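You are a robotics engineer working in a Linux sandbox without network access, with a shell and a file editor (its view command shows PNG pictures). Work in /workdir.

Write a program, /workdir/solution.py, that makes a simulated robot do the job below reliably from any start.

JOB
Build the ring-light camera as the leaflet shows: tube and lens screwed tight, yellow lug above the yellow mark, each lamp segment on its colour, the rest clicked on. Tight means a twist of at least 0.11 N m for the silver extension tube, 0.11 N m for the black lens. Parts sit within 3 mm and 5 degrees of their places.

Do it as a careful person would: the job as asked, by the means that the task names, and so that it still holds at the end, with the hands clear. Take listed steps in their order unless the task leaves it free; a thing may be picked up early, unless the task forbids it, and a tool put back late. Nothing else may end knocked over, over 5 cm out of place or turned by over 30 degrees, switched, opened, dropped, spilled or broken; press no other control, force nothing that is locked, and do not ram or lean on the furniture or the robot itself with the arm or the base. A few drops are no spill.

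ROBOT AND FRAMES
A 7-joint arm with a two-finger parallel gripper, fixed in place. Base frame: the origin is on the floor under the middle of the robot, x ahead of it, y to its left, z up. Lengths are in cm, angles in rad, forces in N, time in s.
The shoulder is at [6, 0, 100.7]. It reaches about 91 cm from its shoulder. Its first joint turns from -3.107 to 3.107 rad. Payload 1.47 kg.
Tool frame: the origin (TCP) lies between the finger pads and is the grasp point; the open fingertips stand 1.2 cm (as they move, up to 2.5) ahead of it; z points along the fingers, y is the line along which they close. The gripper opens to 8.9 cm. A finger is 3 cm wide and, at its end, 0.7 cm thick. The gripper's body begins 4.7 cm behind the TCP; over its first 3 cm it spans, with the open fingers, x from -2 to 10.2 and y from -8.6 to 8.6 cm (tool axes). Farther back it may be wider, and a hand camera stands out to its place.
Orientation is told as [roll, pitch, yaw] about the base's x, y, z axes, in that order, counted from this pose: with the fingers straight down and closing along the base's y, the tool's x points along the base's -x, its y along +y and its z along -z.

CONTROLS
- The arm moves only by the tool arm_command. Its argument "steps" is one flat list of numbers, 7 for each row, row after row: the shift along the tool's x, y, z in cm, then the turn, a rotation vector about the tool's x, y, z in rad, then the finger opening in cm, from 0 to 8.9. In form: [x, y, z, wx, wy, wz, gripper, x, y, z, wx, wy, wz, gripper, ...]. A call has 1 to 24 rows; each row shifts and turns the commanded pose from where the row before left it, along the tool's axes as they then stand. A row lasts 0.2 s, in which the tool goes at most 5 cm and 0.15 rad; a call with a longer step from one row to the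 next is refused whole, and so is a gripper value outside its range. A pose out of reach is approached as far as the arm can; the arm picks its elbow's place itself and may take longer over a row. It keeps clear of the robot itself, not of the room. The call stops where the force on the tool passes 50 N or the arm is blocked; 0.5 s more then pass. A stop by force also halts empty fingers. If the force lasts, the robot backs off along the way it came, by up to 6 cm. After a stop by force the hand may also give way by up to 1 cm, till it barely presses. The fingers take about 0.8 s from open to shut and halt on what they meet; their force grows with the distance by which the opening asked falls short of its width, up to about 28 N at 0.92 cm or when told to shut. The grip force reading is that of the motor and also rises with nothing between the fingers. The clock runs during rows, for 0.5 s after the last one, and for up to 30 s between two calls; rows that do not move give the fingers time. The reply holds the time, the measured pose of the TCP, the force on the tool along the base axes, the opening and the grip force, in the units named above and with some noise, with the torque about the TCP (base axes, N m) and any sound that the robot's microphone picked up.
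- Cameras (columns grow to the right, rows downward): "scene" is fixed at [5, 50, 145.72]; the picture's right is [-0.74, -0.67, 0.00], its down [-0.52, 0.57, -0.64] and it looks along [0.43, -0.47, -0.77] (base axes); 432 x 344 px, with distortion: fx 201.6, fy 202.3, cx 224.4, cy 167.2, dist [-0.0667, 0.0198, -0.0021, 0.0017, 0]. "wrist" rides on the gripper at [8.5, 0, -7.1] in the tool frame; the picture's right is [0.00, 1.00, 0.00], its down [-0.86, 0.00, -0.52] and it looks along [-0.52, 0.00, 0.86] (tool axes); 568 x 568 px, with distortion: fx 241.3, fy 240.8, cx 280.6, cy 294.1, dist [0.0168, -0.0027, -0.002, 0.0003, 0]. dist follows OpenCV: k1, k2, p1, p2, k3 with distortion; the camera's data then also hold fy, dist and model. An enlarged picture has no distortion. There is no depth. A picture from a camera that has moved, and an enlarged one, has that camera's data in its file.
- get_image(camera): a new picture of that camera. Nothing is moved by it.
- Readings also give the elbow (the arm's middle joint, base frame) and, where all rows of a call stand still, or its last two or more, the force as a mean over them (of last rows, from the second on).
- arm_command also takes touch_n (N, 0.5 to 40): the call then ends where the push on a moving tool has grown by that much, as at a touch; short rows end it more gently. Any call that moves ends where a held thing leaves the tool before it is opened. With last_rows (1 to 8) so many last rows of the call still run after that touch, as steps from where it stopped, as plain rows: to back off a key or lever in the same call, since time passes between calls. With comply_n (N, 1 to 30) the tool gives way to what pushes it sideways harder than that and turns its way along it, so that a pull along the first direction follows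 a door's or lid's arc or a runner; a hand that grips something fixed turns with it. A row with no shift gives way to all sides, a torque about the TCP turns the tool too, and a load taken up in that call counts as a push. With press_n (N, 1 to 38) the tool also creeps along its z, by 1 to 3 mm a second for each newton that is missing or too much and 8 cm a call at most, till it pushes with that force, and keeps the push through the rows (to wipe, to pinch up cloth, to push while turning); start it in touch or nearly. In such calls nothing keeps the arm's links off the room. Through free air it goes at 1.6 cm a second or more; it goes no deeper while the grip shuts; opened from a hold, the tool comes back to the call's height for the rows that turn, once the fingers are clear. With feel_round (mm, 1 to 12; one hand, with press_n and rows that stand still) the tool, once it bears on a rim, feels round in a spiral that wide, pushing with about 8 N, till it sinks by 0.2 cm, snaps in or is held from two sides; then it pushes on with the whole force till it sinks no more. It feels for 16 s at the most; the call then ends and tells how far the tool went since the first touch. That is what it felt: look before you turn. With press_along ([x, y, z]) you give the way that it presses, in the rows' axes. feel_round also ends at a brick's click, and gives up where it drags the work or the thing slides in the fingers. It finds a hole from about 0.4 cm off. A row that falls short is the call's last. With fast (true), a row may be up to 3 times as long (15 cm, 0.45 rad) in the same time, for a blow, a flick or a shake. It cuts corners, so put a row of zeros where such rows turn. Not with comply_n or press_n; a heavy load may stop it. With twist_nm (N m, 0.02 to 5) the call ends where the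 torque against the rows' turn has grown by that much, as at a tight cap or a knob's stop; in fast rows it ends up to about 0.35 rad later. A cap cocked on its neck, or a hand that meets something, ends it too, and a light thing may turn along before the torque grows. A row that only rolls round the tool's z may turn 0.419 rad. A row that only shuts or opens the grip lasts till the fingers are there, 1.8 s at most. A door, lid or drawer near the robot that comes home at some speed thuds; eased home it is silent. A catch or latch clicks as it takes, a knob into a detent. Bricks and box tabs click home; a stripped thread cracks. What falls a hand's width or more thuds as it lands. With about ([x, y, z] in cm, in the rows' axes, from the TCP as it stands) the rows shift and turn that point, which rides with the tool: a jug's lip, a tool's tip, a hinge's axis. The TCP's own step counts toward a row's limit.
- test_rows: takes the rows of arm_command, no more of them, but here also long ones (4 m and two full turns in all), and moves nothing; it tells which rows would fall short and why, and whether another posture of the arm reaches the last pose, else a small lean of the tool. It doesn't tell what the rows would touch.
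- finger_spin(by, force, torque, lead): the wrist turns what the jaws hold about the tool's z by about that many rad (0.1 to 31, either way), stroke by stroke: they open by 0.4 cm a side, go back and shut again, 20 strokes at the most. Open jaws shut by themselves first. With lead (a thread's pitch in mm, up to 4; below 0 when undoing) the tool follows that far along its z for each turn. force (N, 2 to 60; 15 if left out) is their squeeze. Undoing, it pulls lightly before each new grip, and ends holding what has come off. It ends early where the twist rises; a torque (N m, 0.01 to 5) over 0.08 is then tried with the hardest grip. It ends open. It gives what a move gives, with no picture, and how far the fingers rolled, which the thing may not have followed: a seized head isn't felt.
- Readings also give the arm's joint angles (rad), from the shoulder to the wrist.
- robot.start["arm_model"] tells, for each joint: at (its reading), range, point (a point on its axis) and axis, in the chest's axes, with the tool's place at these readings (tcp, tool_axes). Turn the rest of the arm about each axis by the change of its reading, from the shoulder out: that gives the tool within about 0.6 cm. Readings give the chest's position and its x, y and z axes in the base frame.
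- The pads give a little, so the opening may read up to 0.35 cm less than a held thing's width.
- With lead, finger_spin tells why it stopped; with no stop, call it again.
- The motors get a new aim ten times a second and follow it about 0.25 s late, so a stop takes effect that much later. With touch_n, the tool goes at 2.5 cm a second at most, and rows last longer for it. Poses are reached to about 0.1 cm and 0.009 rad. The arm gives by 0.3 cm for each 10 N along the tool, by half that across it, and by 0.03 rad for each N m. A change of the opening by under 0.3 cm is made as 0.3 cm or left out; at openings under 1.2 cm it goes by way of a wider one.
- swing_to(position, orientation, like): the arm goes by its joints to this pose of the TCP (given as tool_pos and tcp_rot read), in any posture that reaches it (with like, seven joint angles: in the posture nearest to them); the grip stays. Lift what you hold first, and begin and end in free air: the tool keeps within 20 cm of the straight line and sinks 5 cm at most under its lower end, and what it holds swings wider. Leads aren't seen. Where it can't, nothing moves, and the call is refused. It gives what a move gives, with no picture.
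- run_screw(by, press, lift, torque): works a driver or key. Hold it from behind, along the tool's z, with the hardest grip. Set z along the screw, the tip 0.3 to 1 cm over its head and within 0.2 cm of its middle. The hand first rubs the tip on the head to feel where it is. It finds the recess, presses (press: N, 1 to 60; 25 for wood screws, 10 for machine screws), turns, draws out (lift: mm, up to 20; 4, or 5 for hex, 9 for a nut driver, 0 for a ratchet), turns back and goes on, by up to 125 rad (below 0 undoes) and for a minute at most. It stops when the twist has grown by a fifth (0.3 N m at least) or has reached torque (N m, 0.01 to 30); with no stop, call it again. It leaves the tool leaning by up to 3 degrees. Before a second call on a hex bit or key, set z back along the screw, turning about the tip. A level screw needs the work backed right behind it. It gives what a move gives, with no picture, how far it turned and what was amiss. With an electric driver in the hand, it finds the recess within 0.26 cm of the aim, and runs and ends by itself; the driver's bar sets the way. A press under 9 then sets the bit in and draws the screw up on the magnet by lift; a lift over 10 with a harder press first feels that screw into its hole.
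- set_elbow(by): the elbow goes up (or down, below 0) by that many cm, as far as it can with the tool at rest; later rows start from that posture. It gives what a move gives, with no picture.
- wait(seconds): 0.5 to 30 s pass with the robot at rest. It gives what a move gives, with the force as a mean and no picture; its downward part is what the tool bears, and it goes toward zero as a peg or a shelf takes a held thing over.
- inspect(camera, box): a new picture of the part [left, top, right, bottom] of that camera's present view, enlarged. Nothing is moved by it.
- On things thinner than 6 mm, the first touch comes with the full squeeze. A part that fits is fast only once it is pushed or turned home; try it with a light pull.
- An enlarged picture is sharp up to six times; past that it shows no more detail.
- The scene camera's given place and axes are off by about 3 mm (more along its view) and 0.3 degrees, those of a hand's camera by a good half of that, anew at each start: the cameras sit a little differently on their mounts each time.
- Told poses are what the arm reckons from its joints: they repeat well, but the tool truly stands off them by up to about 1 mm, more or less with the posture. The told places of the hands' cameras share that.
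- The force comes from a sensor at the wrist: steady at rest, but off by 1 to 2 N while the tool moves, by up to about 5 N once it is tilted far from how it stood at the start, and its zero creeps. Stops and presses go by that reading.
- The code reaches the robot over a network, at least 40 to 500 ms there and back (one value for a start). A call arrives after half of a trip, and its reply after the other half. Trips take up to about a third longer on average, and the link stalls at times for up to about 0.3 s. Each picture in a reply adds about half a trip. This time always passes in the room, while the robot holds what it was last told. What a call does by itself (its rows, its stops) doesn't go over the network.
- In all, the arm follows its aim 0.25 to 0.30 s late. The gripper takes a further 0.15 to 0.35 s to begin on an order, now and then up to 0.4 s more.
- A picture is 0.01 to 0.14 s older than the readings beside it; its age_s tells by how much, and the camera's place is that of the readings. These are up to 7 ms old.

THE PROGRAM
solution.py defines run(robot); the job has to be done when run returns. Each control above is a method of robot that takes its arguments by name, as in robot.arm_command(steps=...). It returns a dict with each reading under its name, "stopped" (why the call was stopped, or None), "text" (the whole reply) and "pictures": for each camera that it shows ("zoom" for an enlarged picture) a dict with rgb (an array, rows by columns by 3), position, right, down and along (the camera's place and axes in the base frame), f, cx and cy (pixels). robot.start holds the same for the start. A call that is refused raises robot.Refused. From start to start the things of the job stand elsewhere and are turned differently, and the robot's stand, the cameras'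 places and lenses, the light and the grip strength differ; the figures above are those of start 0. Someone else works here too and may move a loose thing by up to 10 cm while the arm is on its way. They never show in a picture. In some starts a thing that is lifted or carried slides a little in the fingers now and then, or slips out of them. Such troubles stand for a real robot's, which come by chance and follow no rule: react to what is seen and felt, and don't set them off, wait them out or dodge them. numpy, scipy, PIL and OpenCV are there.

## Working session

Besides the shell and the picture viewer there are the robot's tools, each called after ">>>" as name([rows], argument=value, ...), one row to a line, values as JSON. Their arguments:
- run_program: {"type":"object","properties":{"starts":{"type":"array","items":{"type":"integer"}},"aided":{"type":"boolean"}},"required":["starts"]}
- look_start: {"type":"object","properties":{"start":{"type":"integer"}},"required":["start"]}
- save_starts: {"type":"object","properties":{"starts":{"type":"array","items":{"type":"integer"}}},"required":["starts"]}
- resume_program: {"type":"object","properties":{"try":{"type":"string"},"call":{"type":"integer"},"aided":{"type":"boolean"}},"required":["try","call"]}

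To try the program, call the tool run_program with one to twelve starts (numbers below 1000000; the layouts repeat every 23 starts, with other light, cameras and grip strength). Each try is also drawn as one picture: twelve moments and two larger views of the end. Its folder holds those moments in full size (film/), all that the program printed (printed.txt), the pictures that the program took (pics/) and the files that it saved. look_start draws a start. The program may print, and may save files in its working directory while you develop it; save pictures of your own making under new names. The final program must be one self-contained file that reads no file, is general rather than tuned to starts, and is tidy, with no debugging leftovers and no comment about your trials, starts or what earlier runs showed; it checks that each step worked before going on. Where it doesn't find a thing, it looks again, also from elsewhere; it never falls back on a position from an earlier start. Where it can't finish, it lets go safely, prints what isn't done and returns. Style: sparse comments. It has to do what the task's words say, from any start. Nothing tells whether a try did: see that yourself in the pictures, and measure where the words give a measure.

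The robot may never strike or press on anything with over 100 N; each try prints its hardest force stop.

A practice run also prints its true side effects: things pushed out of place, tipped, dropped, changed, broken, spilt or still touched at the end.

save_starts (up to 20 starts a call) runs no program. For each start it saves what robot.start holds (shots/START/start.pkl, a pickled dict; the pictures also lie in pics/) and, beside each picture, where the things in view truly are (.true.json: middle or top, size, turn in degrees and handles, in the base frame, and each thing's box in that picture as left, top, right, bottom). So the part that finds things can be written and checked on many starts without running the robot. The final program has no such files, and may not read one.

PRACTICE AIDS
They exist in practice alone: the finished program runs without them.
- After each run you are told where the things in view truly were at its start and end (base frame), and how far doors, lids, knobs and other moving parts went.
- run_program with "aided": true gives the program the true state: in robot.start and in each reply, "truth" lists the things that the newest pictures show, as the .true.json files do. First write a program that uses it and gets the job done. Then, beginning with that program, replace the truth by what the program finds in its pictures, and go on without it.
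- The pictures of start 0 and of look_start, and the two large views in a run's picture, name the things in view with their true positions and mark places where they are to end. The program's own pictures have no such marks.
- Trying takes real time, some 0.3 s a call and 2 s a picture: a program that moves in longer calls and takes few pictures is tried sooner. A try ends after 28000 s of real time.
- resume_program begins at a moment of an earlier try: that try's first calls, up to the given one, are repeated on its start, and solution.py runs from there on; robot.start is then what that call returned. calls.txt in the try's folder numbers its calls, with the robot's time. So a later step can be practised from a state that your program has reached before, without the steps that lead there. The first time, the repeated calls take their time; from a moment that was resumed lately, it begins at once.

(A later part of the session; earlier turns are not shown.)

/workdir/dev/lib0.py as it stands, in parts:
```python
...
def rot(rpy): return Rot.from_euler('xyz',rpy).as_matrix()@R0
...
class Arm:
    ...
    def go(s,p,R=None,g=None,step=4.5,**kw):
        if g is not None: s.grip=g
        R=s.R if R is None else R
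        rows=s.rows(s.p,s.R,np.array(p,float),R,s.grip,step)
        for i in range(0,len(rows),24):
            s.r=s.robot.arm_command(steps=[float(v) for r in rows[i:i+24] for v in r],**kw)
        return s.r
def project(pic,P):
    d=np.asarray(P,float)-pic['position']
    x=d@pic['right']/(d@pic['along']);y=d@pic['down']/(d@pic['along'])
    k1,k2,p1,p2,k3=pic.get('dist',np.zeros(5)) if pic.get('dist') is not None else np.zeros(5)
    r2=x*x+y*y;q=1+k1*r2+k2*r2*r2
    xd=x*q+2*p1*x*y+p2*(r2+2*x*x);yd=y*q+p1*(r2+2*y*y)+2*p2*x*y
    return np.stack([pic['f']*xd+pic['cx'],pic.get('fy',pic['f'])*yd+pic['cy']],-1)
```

View /workdir/runs/004_start21/film.png

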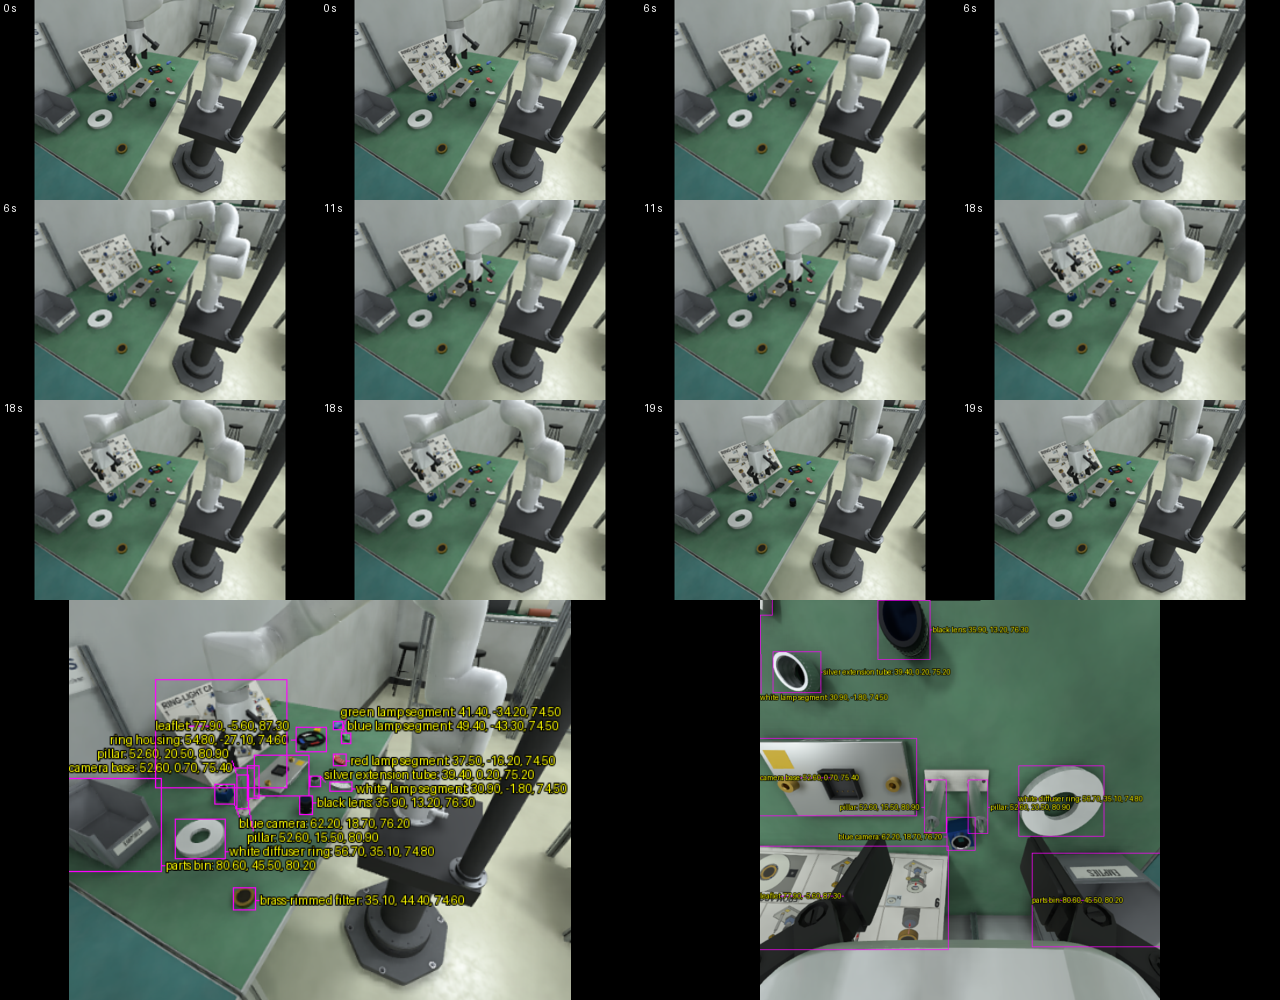

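```bash
cd /workdir; cat > dev/mos.py <<'E'
import sys,cv2,numpy as np,os
def mos(files,out,cols=3,size=568,flip=False,label=True):
    ims=[]
    for f in files:
        a=cv2.imread(f) if isinstance(f,str) else f
        if flip: a=a[::-1,::-1]
        k=size/max(a.shape[:2]); a=cv2.resize(a,None,fx=k,fy=k,interpolation=cv2.INTER_AREA if k<1 else cv2.INTER_CUBIC)
        b=np.zeros((size,size,3),np.uint8); b[:a.shape[0],:a.shape[1]]=a[:size,:size]
        if isinstance(f,str) and label: cv2.putText(b,os.path.basename(f)[:-4],(4,16),0,.5,(0,255,255),1)
        ims.append(b)
    while len(ims)%cols: ims.append(ims[0]*0)
    cv2.imwrite(out,np.vstack([np.hstack(ims[i:i+cols]) for i in range(0,len(ims),cols)]))
if __name__=='__main__':
    mos(sys.argv[5:],sys.argv[1],int(sys.argv[2]),int(sys.argv[3]),sys.argv[4]=='1')
E
P=runs/004_start21/pics; python3 dev/mos.py dev/a.png 2 800 1 $P/006_zoom.png $P/004_zoom.png $P/005_zoom.png $P/003_zoom.png;  python3 dev/mos.py dev/b.png 3 568 1 $P/0{09,13,16,19,23,26,29,33,36}_zoom.png; python3 dev/mos.py dev/c.png 1 1100 1 $P/002_wrist.png
```

```text
(no output)
```

View /workdir/dev/a.png

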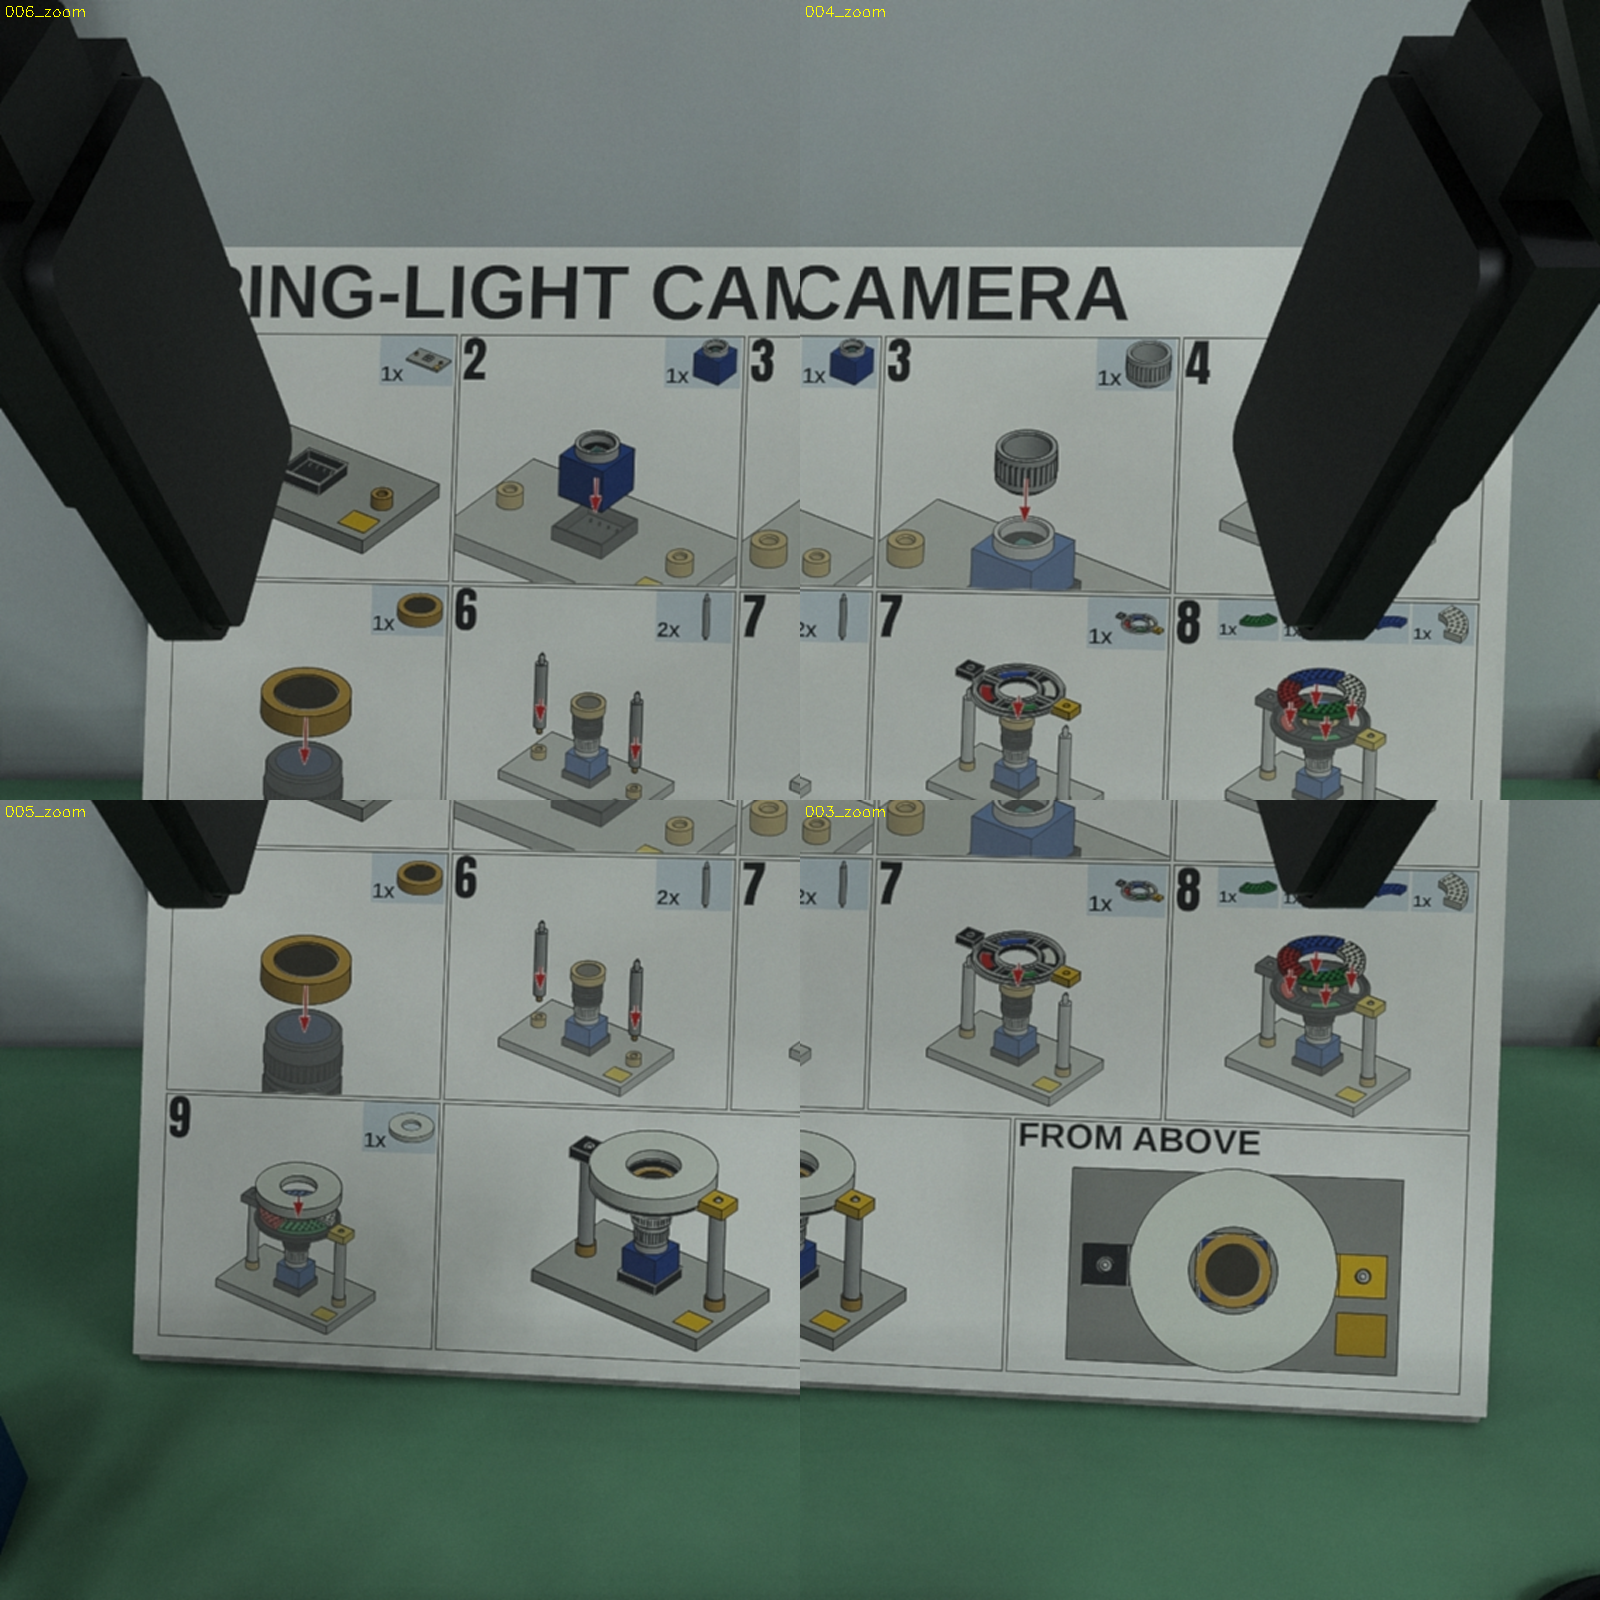

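View /workdir/dev/b.png

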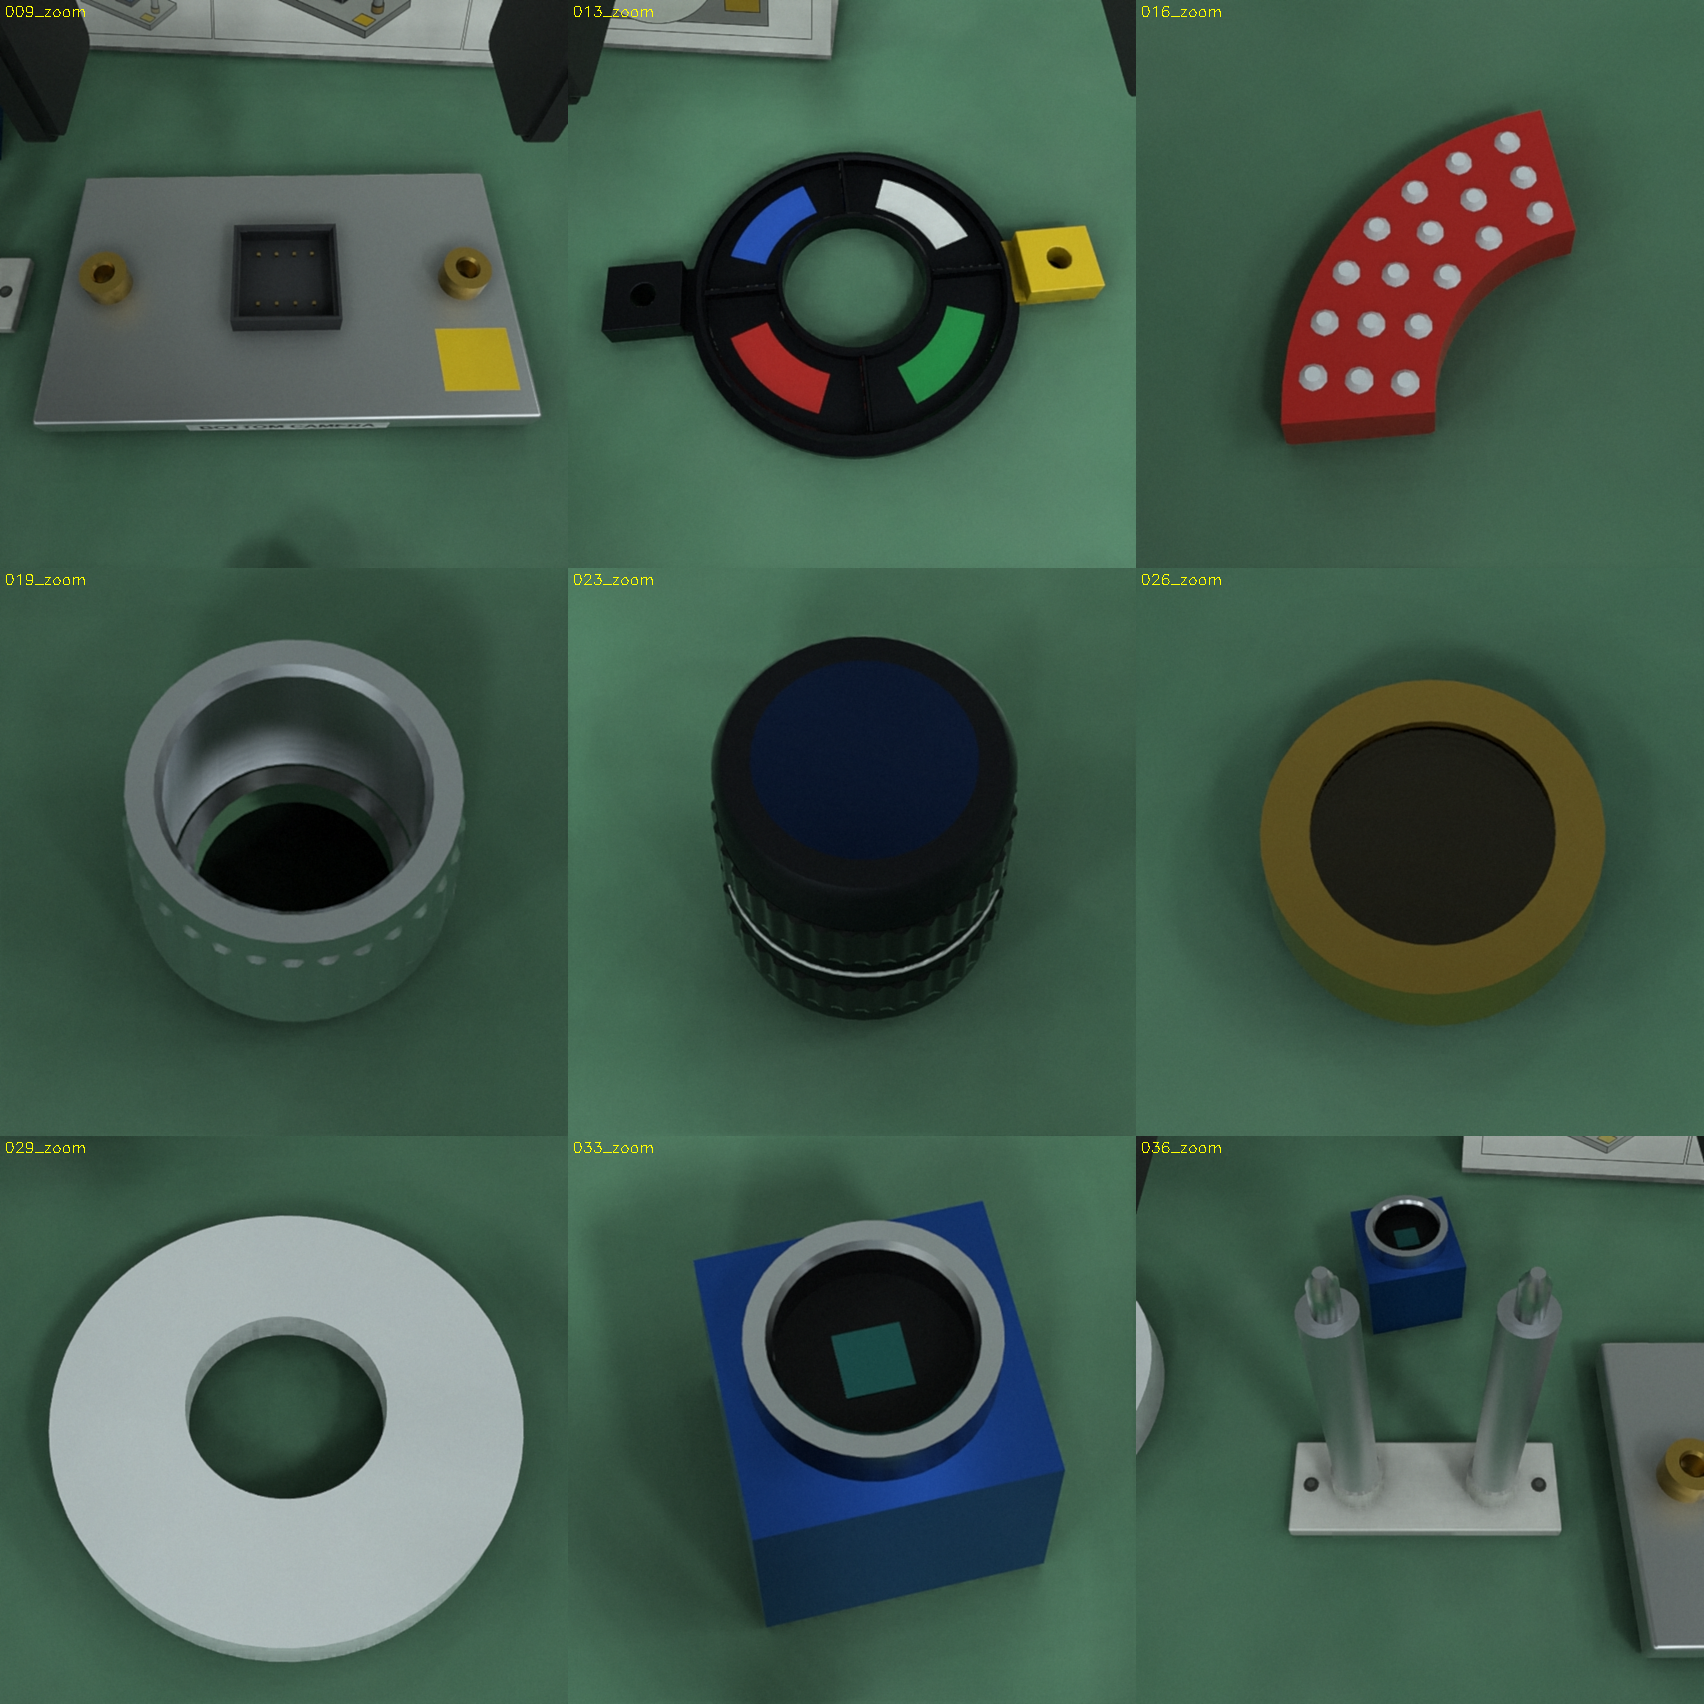

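```bash
cd /workdir; cat dev/lib0.py > solution.py; cat >> solution.py <<'E'
import time
LOG=[]
def zoom(robot,a,P,s,cam='wrist',tag=''):
    if cam=='wrist':
        R=a.R;p=a.p; w=robot.start['pictures']['wrist']; Rs=rot(robot.start['tcp_rot']); ps=np.array(robot.start['tool_pos'])
        M=R@Rs.T
        pic=dict(w,position=p+M@(w['position']-ps),right=M@w['right'],down=M@w['down'],along=M@w['along'])
    else: pic=robot.start['pictures']['scene']
    u,v=project(pic,P); h=max(int(s*pic['f']/((np.array(P)-pic['position'])@pic['along'])),30)
    r=robot.inspect(camera=cam,box=[int(u-h),int(v-h),int(u+h),int(v+h)])
    z=r['pictures']['zoom']
    LOG.append(dict(tag=tag,pic=z,pos=a.p,rpy=a.r['tcp_rot'],q=a.r['joint angles'],opening=a.r['opening']))
    return r
def run(robot):
    a=Arm(robot)
    def rep(tag,p,R):
        print(tag,np.round(a.p-p,2),np.round(Rot.from_matrix(a.R@R.T).as_rotvec(),4),a.r['force'],a.r['t'],a.r['joint angles'])
    p=np.array([45.,5,98]);R=rot([0,0,-1.2])
    a.go(p,R);rep('go',p,R)
    for i in range(2):
        a.r=robot.arm_command(steps=[0,0,0,0,0,0,8.9]);rep('zero',p,R)
    a.r=robot.wait(seconds=1);rep('wait',p,R)
    for i in range(3):
        a.go(p,R);rep('corr',p,R)
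    for i in range(6):
        a.r=robot.arm_command(steps=[0.02,0,0,0,0,0,8.9]);rep('x.02',p,R)
    for p in([50,-10,92],[58,-10,90],[40,0,90]):
        p=np.array(p,float);a.go(p,R);rep('go',p,R)
        for i in range(3):
            a.go(p,R);rep('corr',p,R)
    a.go([40,10,105]);a.go([22,42,122],rot([0,0,-0.3]))
    for yaw,g in((-0.93,8.9),(-0.93,3),(-2.5,3),(-4.07,5.5)):
        a.go([22,42,122],rot([0,0,yaw]),g=g); a.r=robot.wait(seconds=1)
        r=zoom(robot,a,[22,42,127],11,'scene',f'hand {yaw} {g}')
    print(r['text'],r.keys())
    a.go([40,10,105],rot([0,0,-3.]),g=8.9)
    pts=[('base',52.6,0.7,75.4,11.5,92),('housing',54.8,-27.1,74.6,10,86),('red',37.5,-16.2,74.5,4.5,82),('tube',39.4,.2,75.2,2.5,84),('lens',35.9,13.2,76.3,3.5,85),('filter',35.1,44.4,74.6,3,83),('diffuser',56.7,35.1,74.8,7.5,87),('camera',62.2,18.7,76.2,4,88),('pillars',52.6,18,82,7,93)]
    k=0
    for n,x,y,zz,s,h in pts:
        az=np.arctan2(y,x-6)
        yaws=[-0.7,-2.2,-4.1,-5.6]
        if n=='camera': yaws=[-0.7,-1.7,-5.2,-5.8]
        if k%2: yaws=yaws[::-1]
        k+=1
        a.go([*a.p[:2],98])
        for j,yw in enumerate(yaws):
            if j==0: a.go([x,y,98],rot([0,0,az+yw]))
            if n=='camera':
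                a.go([x-8,y,100]); 
                if j==2:a.go([x-8,y,100],rot([0,0,az-3.4]))
                a.go([x-8,y,100],rot([0,0,az+yw]));a.go([x,y,96])
            a.go([x,y,h],rot([0,0,az+yw])); a.r=robot.wait(seconds=.5)
            zoom(robot,a,[x,y,zz],s,tag=n)
    pickle.dump(LOG,open('log.pkl','wb'))
E
```

```text
(no output)
```

>>> run_program(starts=[21], aided=true)

```text
start 21: the program crashed; ended at 32 s after 30 calls; force stops 0; side effects: none; picture: runs/005_start21/film.png
truly, at the start (base frame, cm): camera base middle [52.6, 0.7, 75.4], turned -89.0 degrees; ring housing middle [54.8, -27.1, 74.6], turned -84.0 degrees; white lamp segment middle [30.9, -1.8, 74.5], turned 97.0 degrees; blue lamp segment middle [49.4, -43.3, 74.5], turned -5.0 degrees; red lamp segment middle [37.5, -16.2, 74.5], turned 53.0 degrees; green lamp segment middle [41.4, -34.2, 74.5], turned -145.0 degrees; blue camera middle [62.2, 18.7, 76.2], turned -77.0 degrees; silver extension tube middle [39.4, 0.2, 75.2], turned 121.0 degrees; black lens middle [35.9, 13.2, 76.3], turned 105.0 degrees; brass-rimmed filter middle [35.1, 44.4, 74.6], turned 172.0 degrees; pillar middle [52.6, 20.5, 80.9], turned -90.0 degrees; pillar middle [52.6, 15.5, 80.9], turned -90.0 degrees; white diffuser ring middle [56.7, 35.1, 74.8], turned -128.0 degrees; leaflet middle [77.9, -5.6, 87.3], turned -94.0 degrees
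truly, at the end (base frame, cm): camera base middle [52.6, 0.7, 75.4], turned -89.0 degrees; ring housing middle [54.8, -27.1, 74.6], turned -84.0 degrees; white lamp segment middle [30.9, -1.8, 74.5], turned 97.0 degrees; blue lamp segment middle [49.4, -43.3, 74.5], turned -5.0 degrees; red lamp segment middle [37.5, -16.2, 74.5], turned 53.0 degrees; green lamp segment middle [41.4, -34.2, 74.5], turned -145.0 degrees; blue camera middle [62.2, 18.7, 76.2], turned -77.0 degrees; silver extension tube middle [39.4, 0.2, 75.2], turned 121.0 degrees; black lens middle [35.9, 13.2, 76.3], turned 105.0 degrees; brass-rimmed filter middle [35.1, 44.4, 74.6], turned 172.0 degrees; pillar middle [52.6, 20.5, 80.9], turned -90.0 degrees; pillar middle [52.6, 15.5, 80.9], turned -90.0 degrees; white diffuser ring middle [56.7, 35.1, 74.8], turned -128.0 degrees
 11.4 [0.909, -0.356, -0.703, 2.272, -0.248, 1.157, -1.606]
x.02 [-0.08 -0.01 -0.04] [0.    0.    0.003] [0.0, -0.1, -0.2] 12.2 [0.909, -0.356, -0.703, 2.272, -0.248, 1.157, -1.606]
x.02 [-0.08 -0.01 -0.04] [0.    0.    0.003] [0.0, 0.1, -0.1] 13.0 [0.909, -0.356, -0.703, 2.272, -0.248, 1.157, -1.606]
go [-0.11  0.    0.04] [-0.0019 -0.0007 -0.003 ] [0.0, 0.4, 0.0] 14.6 [0.895, -0.024, -1.114, 2.194, -0.028, 0.958, -2.142]
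corr [0.01 0.09 0.04] [-0.0019 -0.0007 -0.003 ] [-0.3, 0.1, -0.1] 15.4 [0.895, -0.021, -1.114, 2.192, -0.024, 0.956, -2.142]
corr [ 0.07 -0.05 -0.09] [ 0.0065  0.0025 -0.002 ] [-0.1, -0.1, 0.1] 16.2 [0.892, -0.003, -1.117, 2.187, 0.003, 0.96, -2.166]
corr [-0.03 -0.02  0.04] [-0.0021 -0.003   0.006 ] [-0.4, -0.1, 0.1] 17.0 [0.894, -0.023, -1.114, 2.194, -0.028, 0.955, -2.15]
go [ 0.   -0.02 -0.03] [-0.0035  0.0008 -0.002 ] [-0.1, 0.1, 0.0] 18.0 [0.667, 0.429, -0.965, 1.894, 0.407, 1.031, -2.41]
corr [ 0.04  0.02 -0.04] [ 0.0065  0.0025 -0.001 ] [-0.1, 0.3, 0.3] 18.8 [0.656, 0.431, -0.958, 1.888, 0.414, 1.038, -2.417]
corr [-0.08  0.    0.07] [-0.0011 -0.0026 -0.001 ] [-0.1, 0.0, 0.3] 19.6 [0.668, 0.422, -0.965, 1.897, 0.403, 1.028, -2.41]
corr [ 0.02  0.05 -0.06] [-0.0037 -0.0014 -0.001 ] [-0.1, 0.1, 0.1] 20.5 [0.665, 0.428, -0.962, 1.894, 0.407, 1.028, -2.41]
go [-0.03 -0.12  0.08] [0.    0.    0.006] [-0.4, 0.4, -0.5] 22.1 [0.86, -0.522, -0.829, 2.578, -0.457, 0.986, -1.581]
corr [-0.01  0.05 -0.04] [ 0.0004  0.0045 -0.003 ] [-0.1, 0.0, -0.2] 22.9 [0.862, -0.513, -0.829, 2.576, -0.449, 0.983, -1.574]
corr [ 0.    0.04 -0.02] [ 0.0004  0.0045 -0.003 ] [-0.1, 0.2, -0.2] 23.7 [0.862, -0.513, -0.829, 2.576, -0.449, 0.983, -1.574]
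corr [ 0.02 -0.04  0.1 ] [ 0.0063 -0.0051 -0.002 ] [0.2, 0.3, 0.0] 24.6 [0.855, -0.524, -0.827, 2.58, -0.454, 0.979, -1.576]
Traceback (most recent call last):
  File "solution.py", line 67, in run
    r=zoom(robot,a,[22,42,127],11,'scene',f'hand {yaw} {g}')
  File "solution.py", line 43, in zoom
    r=robot.inspect(camera=cam,box=[int(u-h),int(v-h),int(u+h),int(v+h)])
Refused: -96 is not a number from 0 to 344
```

```bash
cd /workdir; ls runs; D=$(ls -d runs/* | tail -1); ls $D; cat $D/printed.txt
```

```text
002_start1
004_start21
005_start21
calls.txt
film
film.png
pics
printed.txt
solution.py
go [ 0.07  0.01 -0.05] [0.0011 0.0026 0.001 ] [-0.1, -0.1, -0.1] 2.4 [0.911, -0.349, -0.707, 2.269, -0.244, 1.155, -1.606]
zero [ 0.04  0.04 -0.03] [0.    0.    0.003] [0.1, 0.2, 0.1] 3.2 [0.911, -0.351, -0.705, 2.269, -0.246, 1.155, -1.607]
zero [ 0.05  0.04 -0.03] [0.    0.    0.003] [-0.2, 0.0, -0.2] 4.0 [0.911, -0.351, -0.707, 2.269, -0.246, 1.155, -1.607]
wait [ 0.05  0.04 -0.03] [0.    0.    0.003] [-0.1, 0.0, 0.1] 5.6 [0.911, -0.351, -0.707, 2.269, -0.246, 1.155, -1.607]
corr [-0.01  0.04 -0.07] [ 0.     0.    -0.004] [0.1, -0.1, 0.5] 6.5 [0.909, -0.353, -0.703, 2.271, -0.246, 1.155, -1.599]
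corr [0.01 0.03 0.08] [0.    0.    0.003] [-0.2, 0.1, -0.2] 7.3 [0.911, -0.353, -0.703, 2.267, -0.246, 1.159, -1.607]
corr [-0.04 -0.11 -0.05] [0.    0.    0.003] [-0.1, 0.1, 0.0] 8.1 [0.908, -0.356, -0.705, 2.272, -0.248, 1.157, -1.607]
x.02 [-0.04 -0.1  -0.04] [0.    0.    0.003] [-0.1, 0.0, 0.0] 8.9 [0.908, -0.354, -0.705, 2.272, -0.248, 1.157, -1.607]
x.02 [-0.09  0.   -0.05] [0.    0.    0.003] [-0.3, -0.1, -0.2] 9.7 [0.909, -0.356, -0.703, 2.272, -0.248, 1.157, -1.606]
x.02 [-0.08 -0.01 -0.04] [0.    0.    0.003] [-0.1, 0.2, 0.1] 10.5 [0.909, -0.356, -0.703, 2.272, -0.248, 1.157, -1.606]
x.02 [-0.08 -0.01 -0.04] [0.    0.    0.003] [-0.1, 0.0, 0.0] 11.4 [0.909, -0.356, -0.703, 2.272, -0.248, 1.157, -1.606]
x.02 [-0.08 -0.01 -0.04] [0.    0.    0.003] [0.0, -0.1, -0.2] 12.2 [0.909, -0.356, -0.703, 2.272, -0.248, 1.157, -1.606]
x.02 [-0.08 -0.01 -0.04] [0.    0.    0.003] [0.0, 0.1, -0.1] 13.0 [0.909, -0.356, -0.703, 2.272, -0.248, 1.157, -1.606]
go [-0.11  0.    0.04] [-0.0019 -0.0007 -0.003 ] [0.0, 0.4, 0.0] 14.6 [0.895, -0.024, -1.114, 2.194, -0.028, 0.958, -2.142]
corr [0.01 0.09 0.04] [-0.0019 -0.0007 -0.003 ] [-0.3, 0.1, -0.1] 15.4 [0.895, -0.021, -1.114, 2.192, -0.024, 0.956, -2.142]
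corr [ 0.07 -0.05 -0.09] [ 0.0065  0.0025 -0.002 ] [-0.1, -0.1, 0.1] 16.2 [0.892, -0.003, -1.117, 2.187, 0.003, 0.96, -2.166]
corr [-0.03 -0.02  0.04] [-0.0021 -0.003   0.006 ] [-0.4, -0.1, 0.1] 17.0 [0.894, -0.023, -1.114, 2.194, -0.028, 0.955, -2.15]
go [ 0.   -0.02 -0.03] [-0.0035  0.0008 -0.002 ] [-0.1, 0.1, 0.0] 18.0 [0.667, 0.429, -0.965, 1.894, 0.407, 1.031, -2.41]
corr [ 0.04  0.02 -0.04] [ 0.0065  0.0025 -0.001 ] [-0.1, 0.3, 0.3] 18.8 [0.656, 0.431, -0.958, 1.888, 0.414, 1.038, -2.417]
corr [-0.08  0.    0.07] [-0.0011 -0.0026 -0.001 ] [-0.1, 0.0, 0.3] 19.6 [0.668, 0.422, -0.965, 1.897, 0.403, 1.028, -2.41]
corr [ 0.02  0.05 -0.06] [-0.0037 -0.0014 -0.001 ] [-0.1, 0.1, 0.1] 20.5 [0.665, 0.428, -0.962, 1.894, 0.407, 1.028, -2.41]
go [-0.03 -0.12  0.08] [0.    0.    0.006] [-0.4, 0.4, -0.5] 22.1 [0.86, -0.522, -0.829, 2.578, -0.457, 0.986, -1.581]
corr [-0.01  0.05 -0.04] [ 0.0004  0.0045 -0.003 ] [-0.1, 0.0, -0.2] 22.9 [0.862, -0.513, -0.829, 2.576, -0.449, 0.983, -1.574]
corr [ 0.    0.04 -0.02] [ 0.0004  0.0045 -0.003 ] [-0.1, 0.2, -0.2] 23.7 [0.862, -0.513, -0.829, 2.576, -0.449, 0.983, -1.574]
corr [ 0.02 -0.04  0.1 ] [ 0.0063 -0.0051 -0.002 ] [0.2, 0.3, 0.0] 24.6 [0.855, -0.524, -0.827, 2.58, -0.454, 0.979, -1.576]
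Traceback (most recent call last):
  File "solution.py", line 67, in run
    r=zoom(robot,a,[22,42,127],11,'scene',f'hand {yaw} {g}')
  File "solution.py", line 43, in zoom
    r=robot.inspect(camera=cam,box=[int(u-h),int(v-h),int(u+h),int(v+h)])
Refused: -96 is not a number from 0 to 344
```

```bash
cd /workdir; python3 - <<'E'
s=open('solution.py').read()
s=s.replace("""    r=robot.inspect(camera=cam,box=[int(u-h),int(v-h),int(u+h),int(v+h)])""","""    H,W=pic['rgb'].shape[:2]; h=min(h,H//2-1); u=np.clip(u,h,W-h); v=np.clip(v,h,H-h)
    r=robot.inspect(camera=cam,box=[int(u-h),int(v-h),int(u+h),int(v+h)])""")
i=s.index("    for i in range(2):\n        a.r=robot.arm_command"); j=s.index("    a.go([40,10,105]);")
s=s[:i]+"""    for d in(.02,-.02):
        for i in range(14):
            a.r=robot.arm_command(steps=[d,0,0,0,0,0,8.9]);print(d,np.round(R.T@(a.p-p),2))
"""+s[j:]
s=s.replace('22,42,122','27,42,95').replace('22,42,127','27,42,102').replace("((-0.93,8.9),(-0.93,3),(-2.5,3),(-4.07,5.5))","((-0.8,8.9),(-0.8,3),(-2.37,3),(-3.94,5.5))").replace("],11,'scene'","],13,'scene'")
open('solution.py','w').write(s)
E
```

```text
(no output)
```

>>> run_program(starts=[21], aided=true)

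```text
start 21: the program ran to its end; ended at 236 s after 183 calls; force stops 0; side effects: none; picture: runs/006_start21/film.png
truly, at the start (base frame, cm): camera base middle [52.6, 0.7, 75.4], turned -89.0 degrees; ring housing middle [54.8, -27.1, 74.6], turned -84.0 degrees; white lamp segment middle [30.9, -1.8, 74.5], turned 97.0 degrees; blue lamp segment middle [49.4, -43.3, 74.5], turned -5.0 degrees; red lamp segment middle [37.5, -16.2, 74.5], turned 53.0 degrees; green lamp segment middle [41.4, -34.2, 74.5], turned -145.0 degrees; blue camera middle [62.2, 18.7, 76.2], turned -77.0 degrees; silver extension tube middle [39.4, 0.2, 75.2], turned 121.0 degrees; black lens middle [35.9, 13.2, 76.3], turned 105.0 degrees; brass-rimmed filter middle [35.1, 44.4, 74.6], turned 172.0 degrees; pillar middle [52.6, 20.5, 80.9], turned -90.0 degrees; pillar middle [52.6, 15.5, 80.9], turned -90.0 degrees; white diffuser ring middle [56.7, 35.1, 74.8], turned -128.0 degrees; leaflet middle [77.9, -5.6, 87.3], turned -94.0 degrees
truly, at the end (base frame, cm): camera base middle [52.6, 0.7, 75.4], turned -89.0 degrees; ring housing middle [54.8, -27.1, 74.6], turned -84.0 degrees; white lamp segment middle [30.9, -1.8, 74.5], turned 97.0 degrees; blue lamp segment middle [49.4, -43.3, 74.5], turned -5.0 degrees; red lamp segment middle [37.5, -16.2, 74.5], turned 53.0 degrees; green lamp segment middle [41.4, -34.2, 74.5], turned -145.0 degrees; blue camera middle [62.2, 18.7, 76.2], turned -77.0 degrees; silver extension tube middle [39.4, 0.2, 75.2], turned 121.0 degrees; black lens middle [35.9, 13.2, 76.3], turned 105.0 degrees; brass-rimmed filter middle [35.1, 44.4, 74.6], turned 172.0 degrees; pillar middle [52.6, 20.5, 80.9], turned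 -90.0 degrees; pillar middle [52.6, 15.5, 80.9], turned -90.0 degrees; white diffuser ring middle [56.7, 35.1, 74.8], turned -128.0 degrees; leaflet middle [77.9, -5.6, 87.3], turned -94.0 degrees; parts bin middle [80.6, 45.5, 80.2], turned -87.0 degrees
go [ 0.07  0.01 -0.05] [0.0011 0.0026 0.001 ] [-0.1, -0.1, -0.1] 2.4 [0.911, -0.349, -0.707, 2.269, -0.244, 1.155, -1.606]
0.02 [0.02 0.05 0.03]
0.02 [0.02 0.06 0.03]
0.02 [0.13 0.05 0.04]
0.02 [0.12 0.06 0.03]
0.02 [0.12 0.06 0.03]
0.02 [0.12 0.06 0.03]
0.02 [0.12 0.06 0.03]
0.02 [0.23 0.04 0.04]
0.02 [0.22 0.04 0.04]
0.02 [0.22 0.04 0.04]
0.02 [0.22 0.04 0.04]
0.02 [0.22 0.04 0.04]
0.02 [0.36 0.02 0.04]
0.02 [0.33 0.02 0.03]
-0.02 [0.34 0.03 0.03]
-0.02 [0.33 0.02 0.03]
-0.02 [0.22 0.02 0.04]
-0.02 [0.23 0.02 0.04]
-0.02 [0.23 0.02 0.04]
-0.02 [0.23 0.02 0.04]
-0.02 [0.23 0.02 0.04]
-0.02 [0.12 0.05 0.02]
-0.02 [0.13 0.05 0.02]
-0.02 [0.13 0.05 0.02]
-0.02 [0.13 0.05 0.02]
-0.02 [0.13 0.05 0.02]
-0.02 [0.01 0.06 0.04]
-0.02 [0.02 0.05 0.04]
2.26 times; it has an f, cx and cy of its own dict_keys(['stopped', 'text', '2.26 times; it has an f, cx and cy of its own', 'truth', 'pictures'])
```

```bash
cd /workdir; D=$(ls -d runs/* | tail -1); ls $D; python3 dev/mos.py dev/a.png 2 700 0 $(ls $D/pics/*zoom.png | head -4)
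```

```text
calls.txt
film
film.png
log.pkl
pics
printed.txt
solution.py
```

View /workdir/dev/a.png

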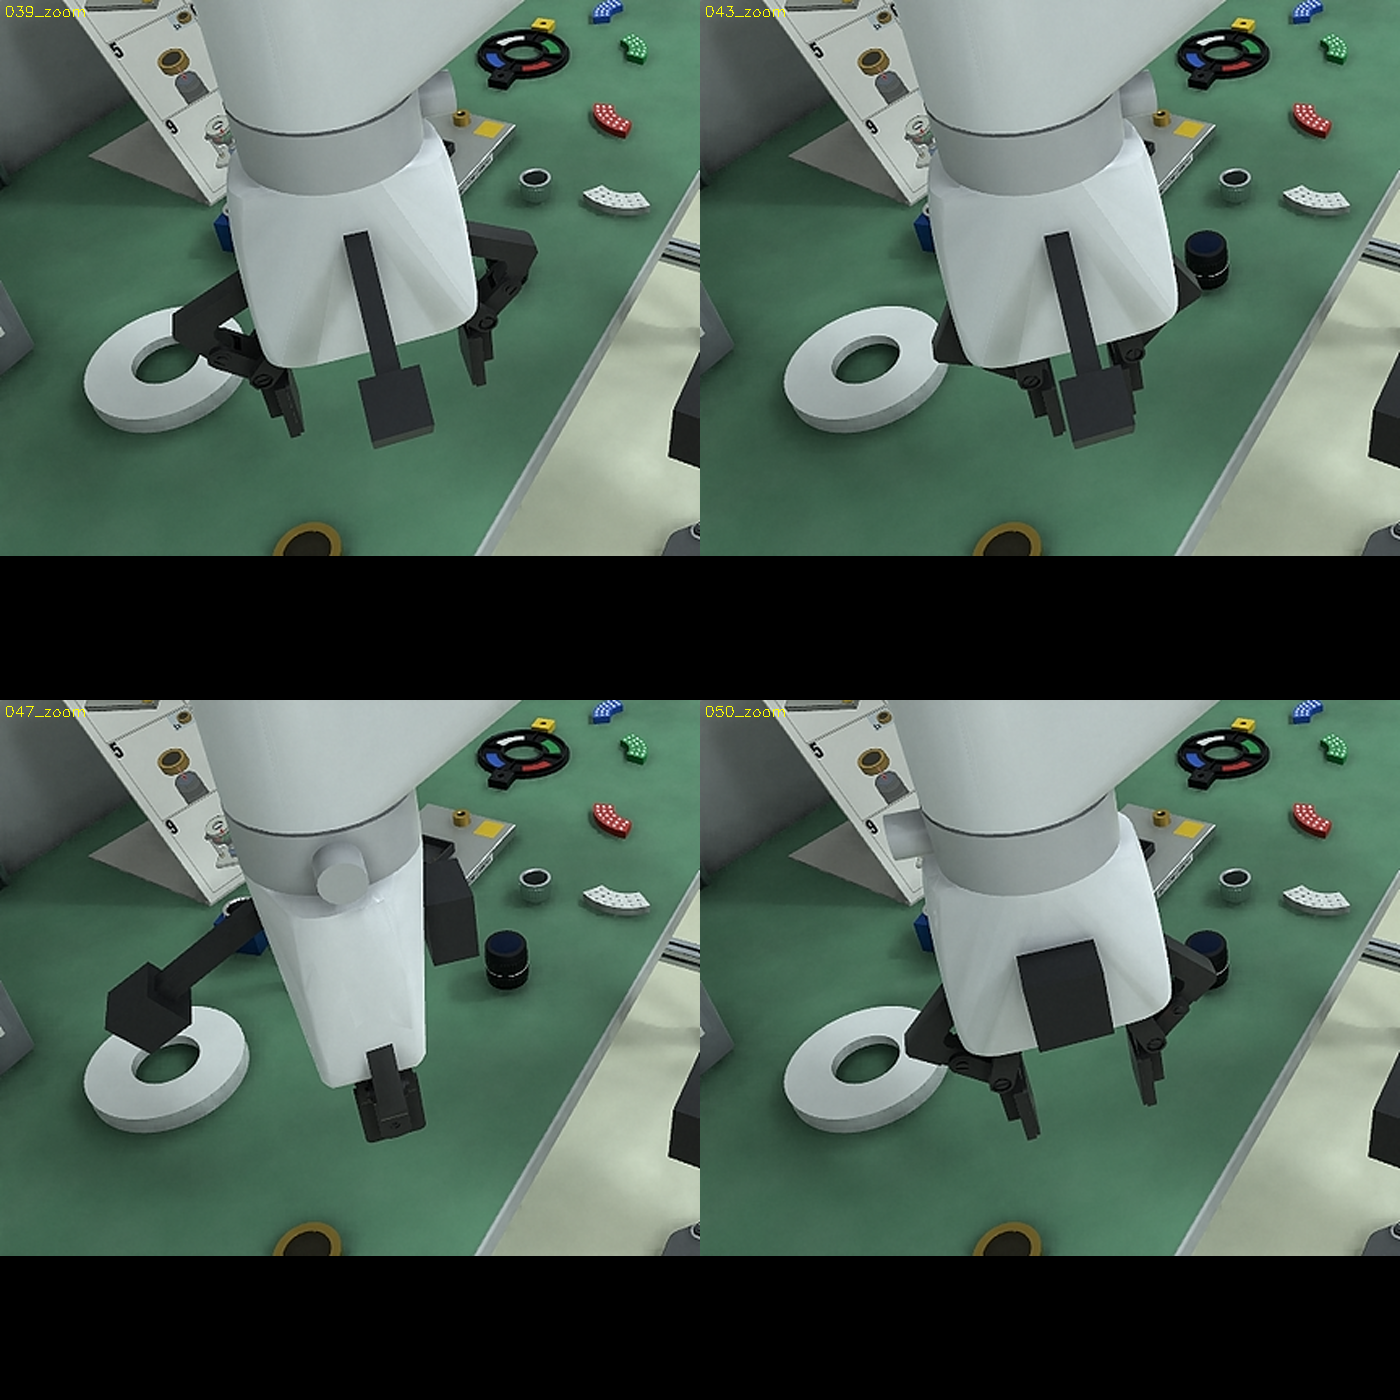

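```bash
cd /workdir; D=runs/006_start21; python3 dev/mos.py dev/a.png 4 470 0 $(ls $D/pics/*zoom.png | sed -n '5,16p;37,40p'); python3 -c "
import pickle
L=pickle.load(open('$D/log.pkl','rb'))
for l in L[4:10]: print(l['tag'],l['pos'],l['rpy'],l['q'],{k:v for k,v in l['pic'].items() if k!='rgb'})"
```

```text
base [52.6   0.71 91.98] [0.002, 0.002, -0.684] [1.77, -0.771, -1.497, 2.075, -0.815, 1.264, -1.847] {'position': array([46.07,  6.03, 99.09]), 'right': array([ 6.325e-01,  7.746e-01, -6.000e-04]), 'down': array([ 0.6636, -0.5413,  0.5163]), 'along': array([ 0.3996, -0.327 , -0.8564]), 'f': 614.0, 'cx': 285.6, 'cy': 406.9, 'age_s': 0.05}
base [52.63  0.76 91.99] [0.0, -0.002, -2.187] [1.754, -0.422, -1.62, 2.11, -0.487, 1.066, -0.572] {'position': array([57.62,  7.66, 99.08]), 'right': array([ 8.153e-01, -5.791e-01,  2.000e-04]), 'down': array([-0.4949, -0.6965,  0.5196]), 'along': array([-0.3007, -0.4236, -0.8544]), 'f': 614.0, 'cx': 283.1, 'cy': 406.9, 'age_s': 0.052}
base [52.62  0.77 92.  ] [-0.003, 0.0, 2.199] [1.92, -0.126, -1.874, 2.135, -0.143, 0.972, 1.068] {'position': array([57.63, -6.17, 99.07]), 'right': array([-0.8098, -0.5867, -0.0014]), 'down': array([-0.5031,  0.6933,  0.5161]), 'along': array([-0.3017,  0.4187, -0.8565]), 'f': 614.0, 'cx': 280.4, 'cy': 409.4, 'age_s': 0.052}
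base [52.61  0.62 91.99] [-0.003, -0.001, 0.698] [2.04, -0.091, -2.005, 2.136, -0.103, 0.965, 2.536] {'position': array([46.12, -4.84, 99.02]), 'right': array([-0.642 ,  0.7667, -0.0052]), 'down': array([0.6546, 0.5515, 0.517 ]), 'along': array([ 0.3993,  0.3285, -0.856 ]), 'f': 614.0, 'cx': 280.4, 'cy': 406.9, 'age_s': 0.02}
housing [ 54.72 -27.16  86.03] [-0.001, 0.005, 0.176] [2.005, -0.52, -2.412, 1.806, -0.419, 0.977, 2.733] {'position': array([ 46.42, -28.64,  93.15]), 'right': array([-0.1753,  0.9845, -0.0038]), 'down': array([0.8455, 0.1526, 0.5116]), 'along': array([ 0.5043,  0.0865, -0.8592]), 'f': 582.8, 'cx': 283.1, 'cy': 347.8, 'age_s': 0.026}
housing [ 54.79 -27.1   86.06] [0.002, 0.002, 1.674] [1.813, -0.649, -2.152, 1.789, -0.623, 1.052, 1.365] {'position': array([ 55.73, -35.57,  93.11]), 'right': array([-0.9948, -0.1016,  0.003 ]), 'down': array([-0.0855,  0.8529,  0.5149]), 'along': array([-0.0548,  0.512 , -0.8572]), 'f': 578.1, 'cx': 285.4, 'cy': 349.6, 'age_s': 0.027}
```

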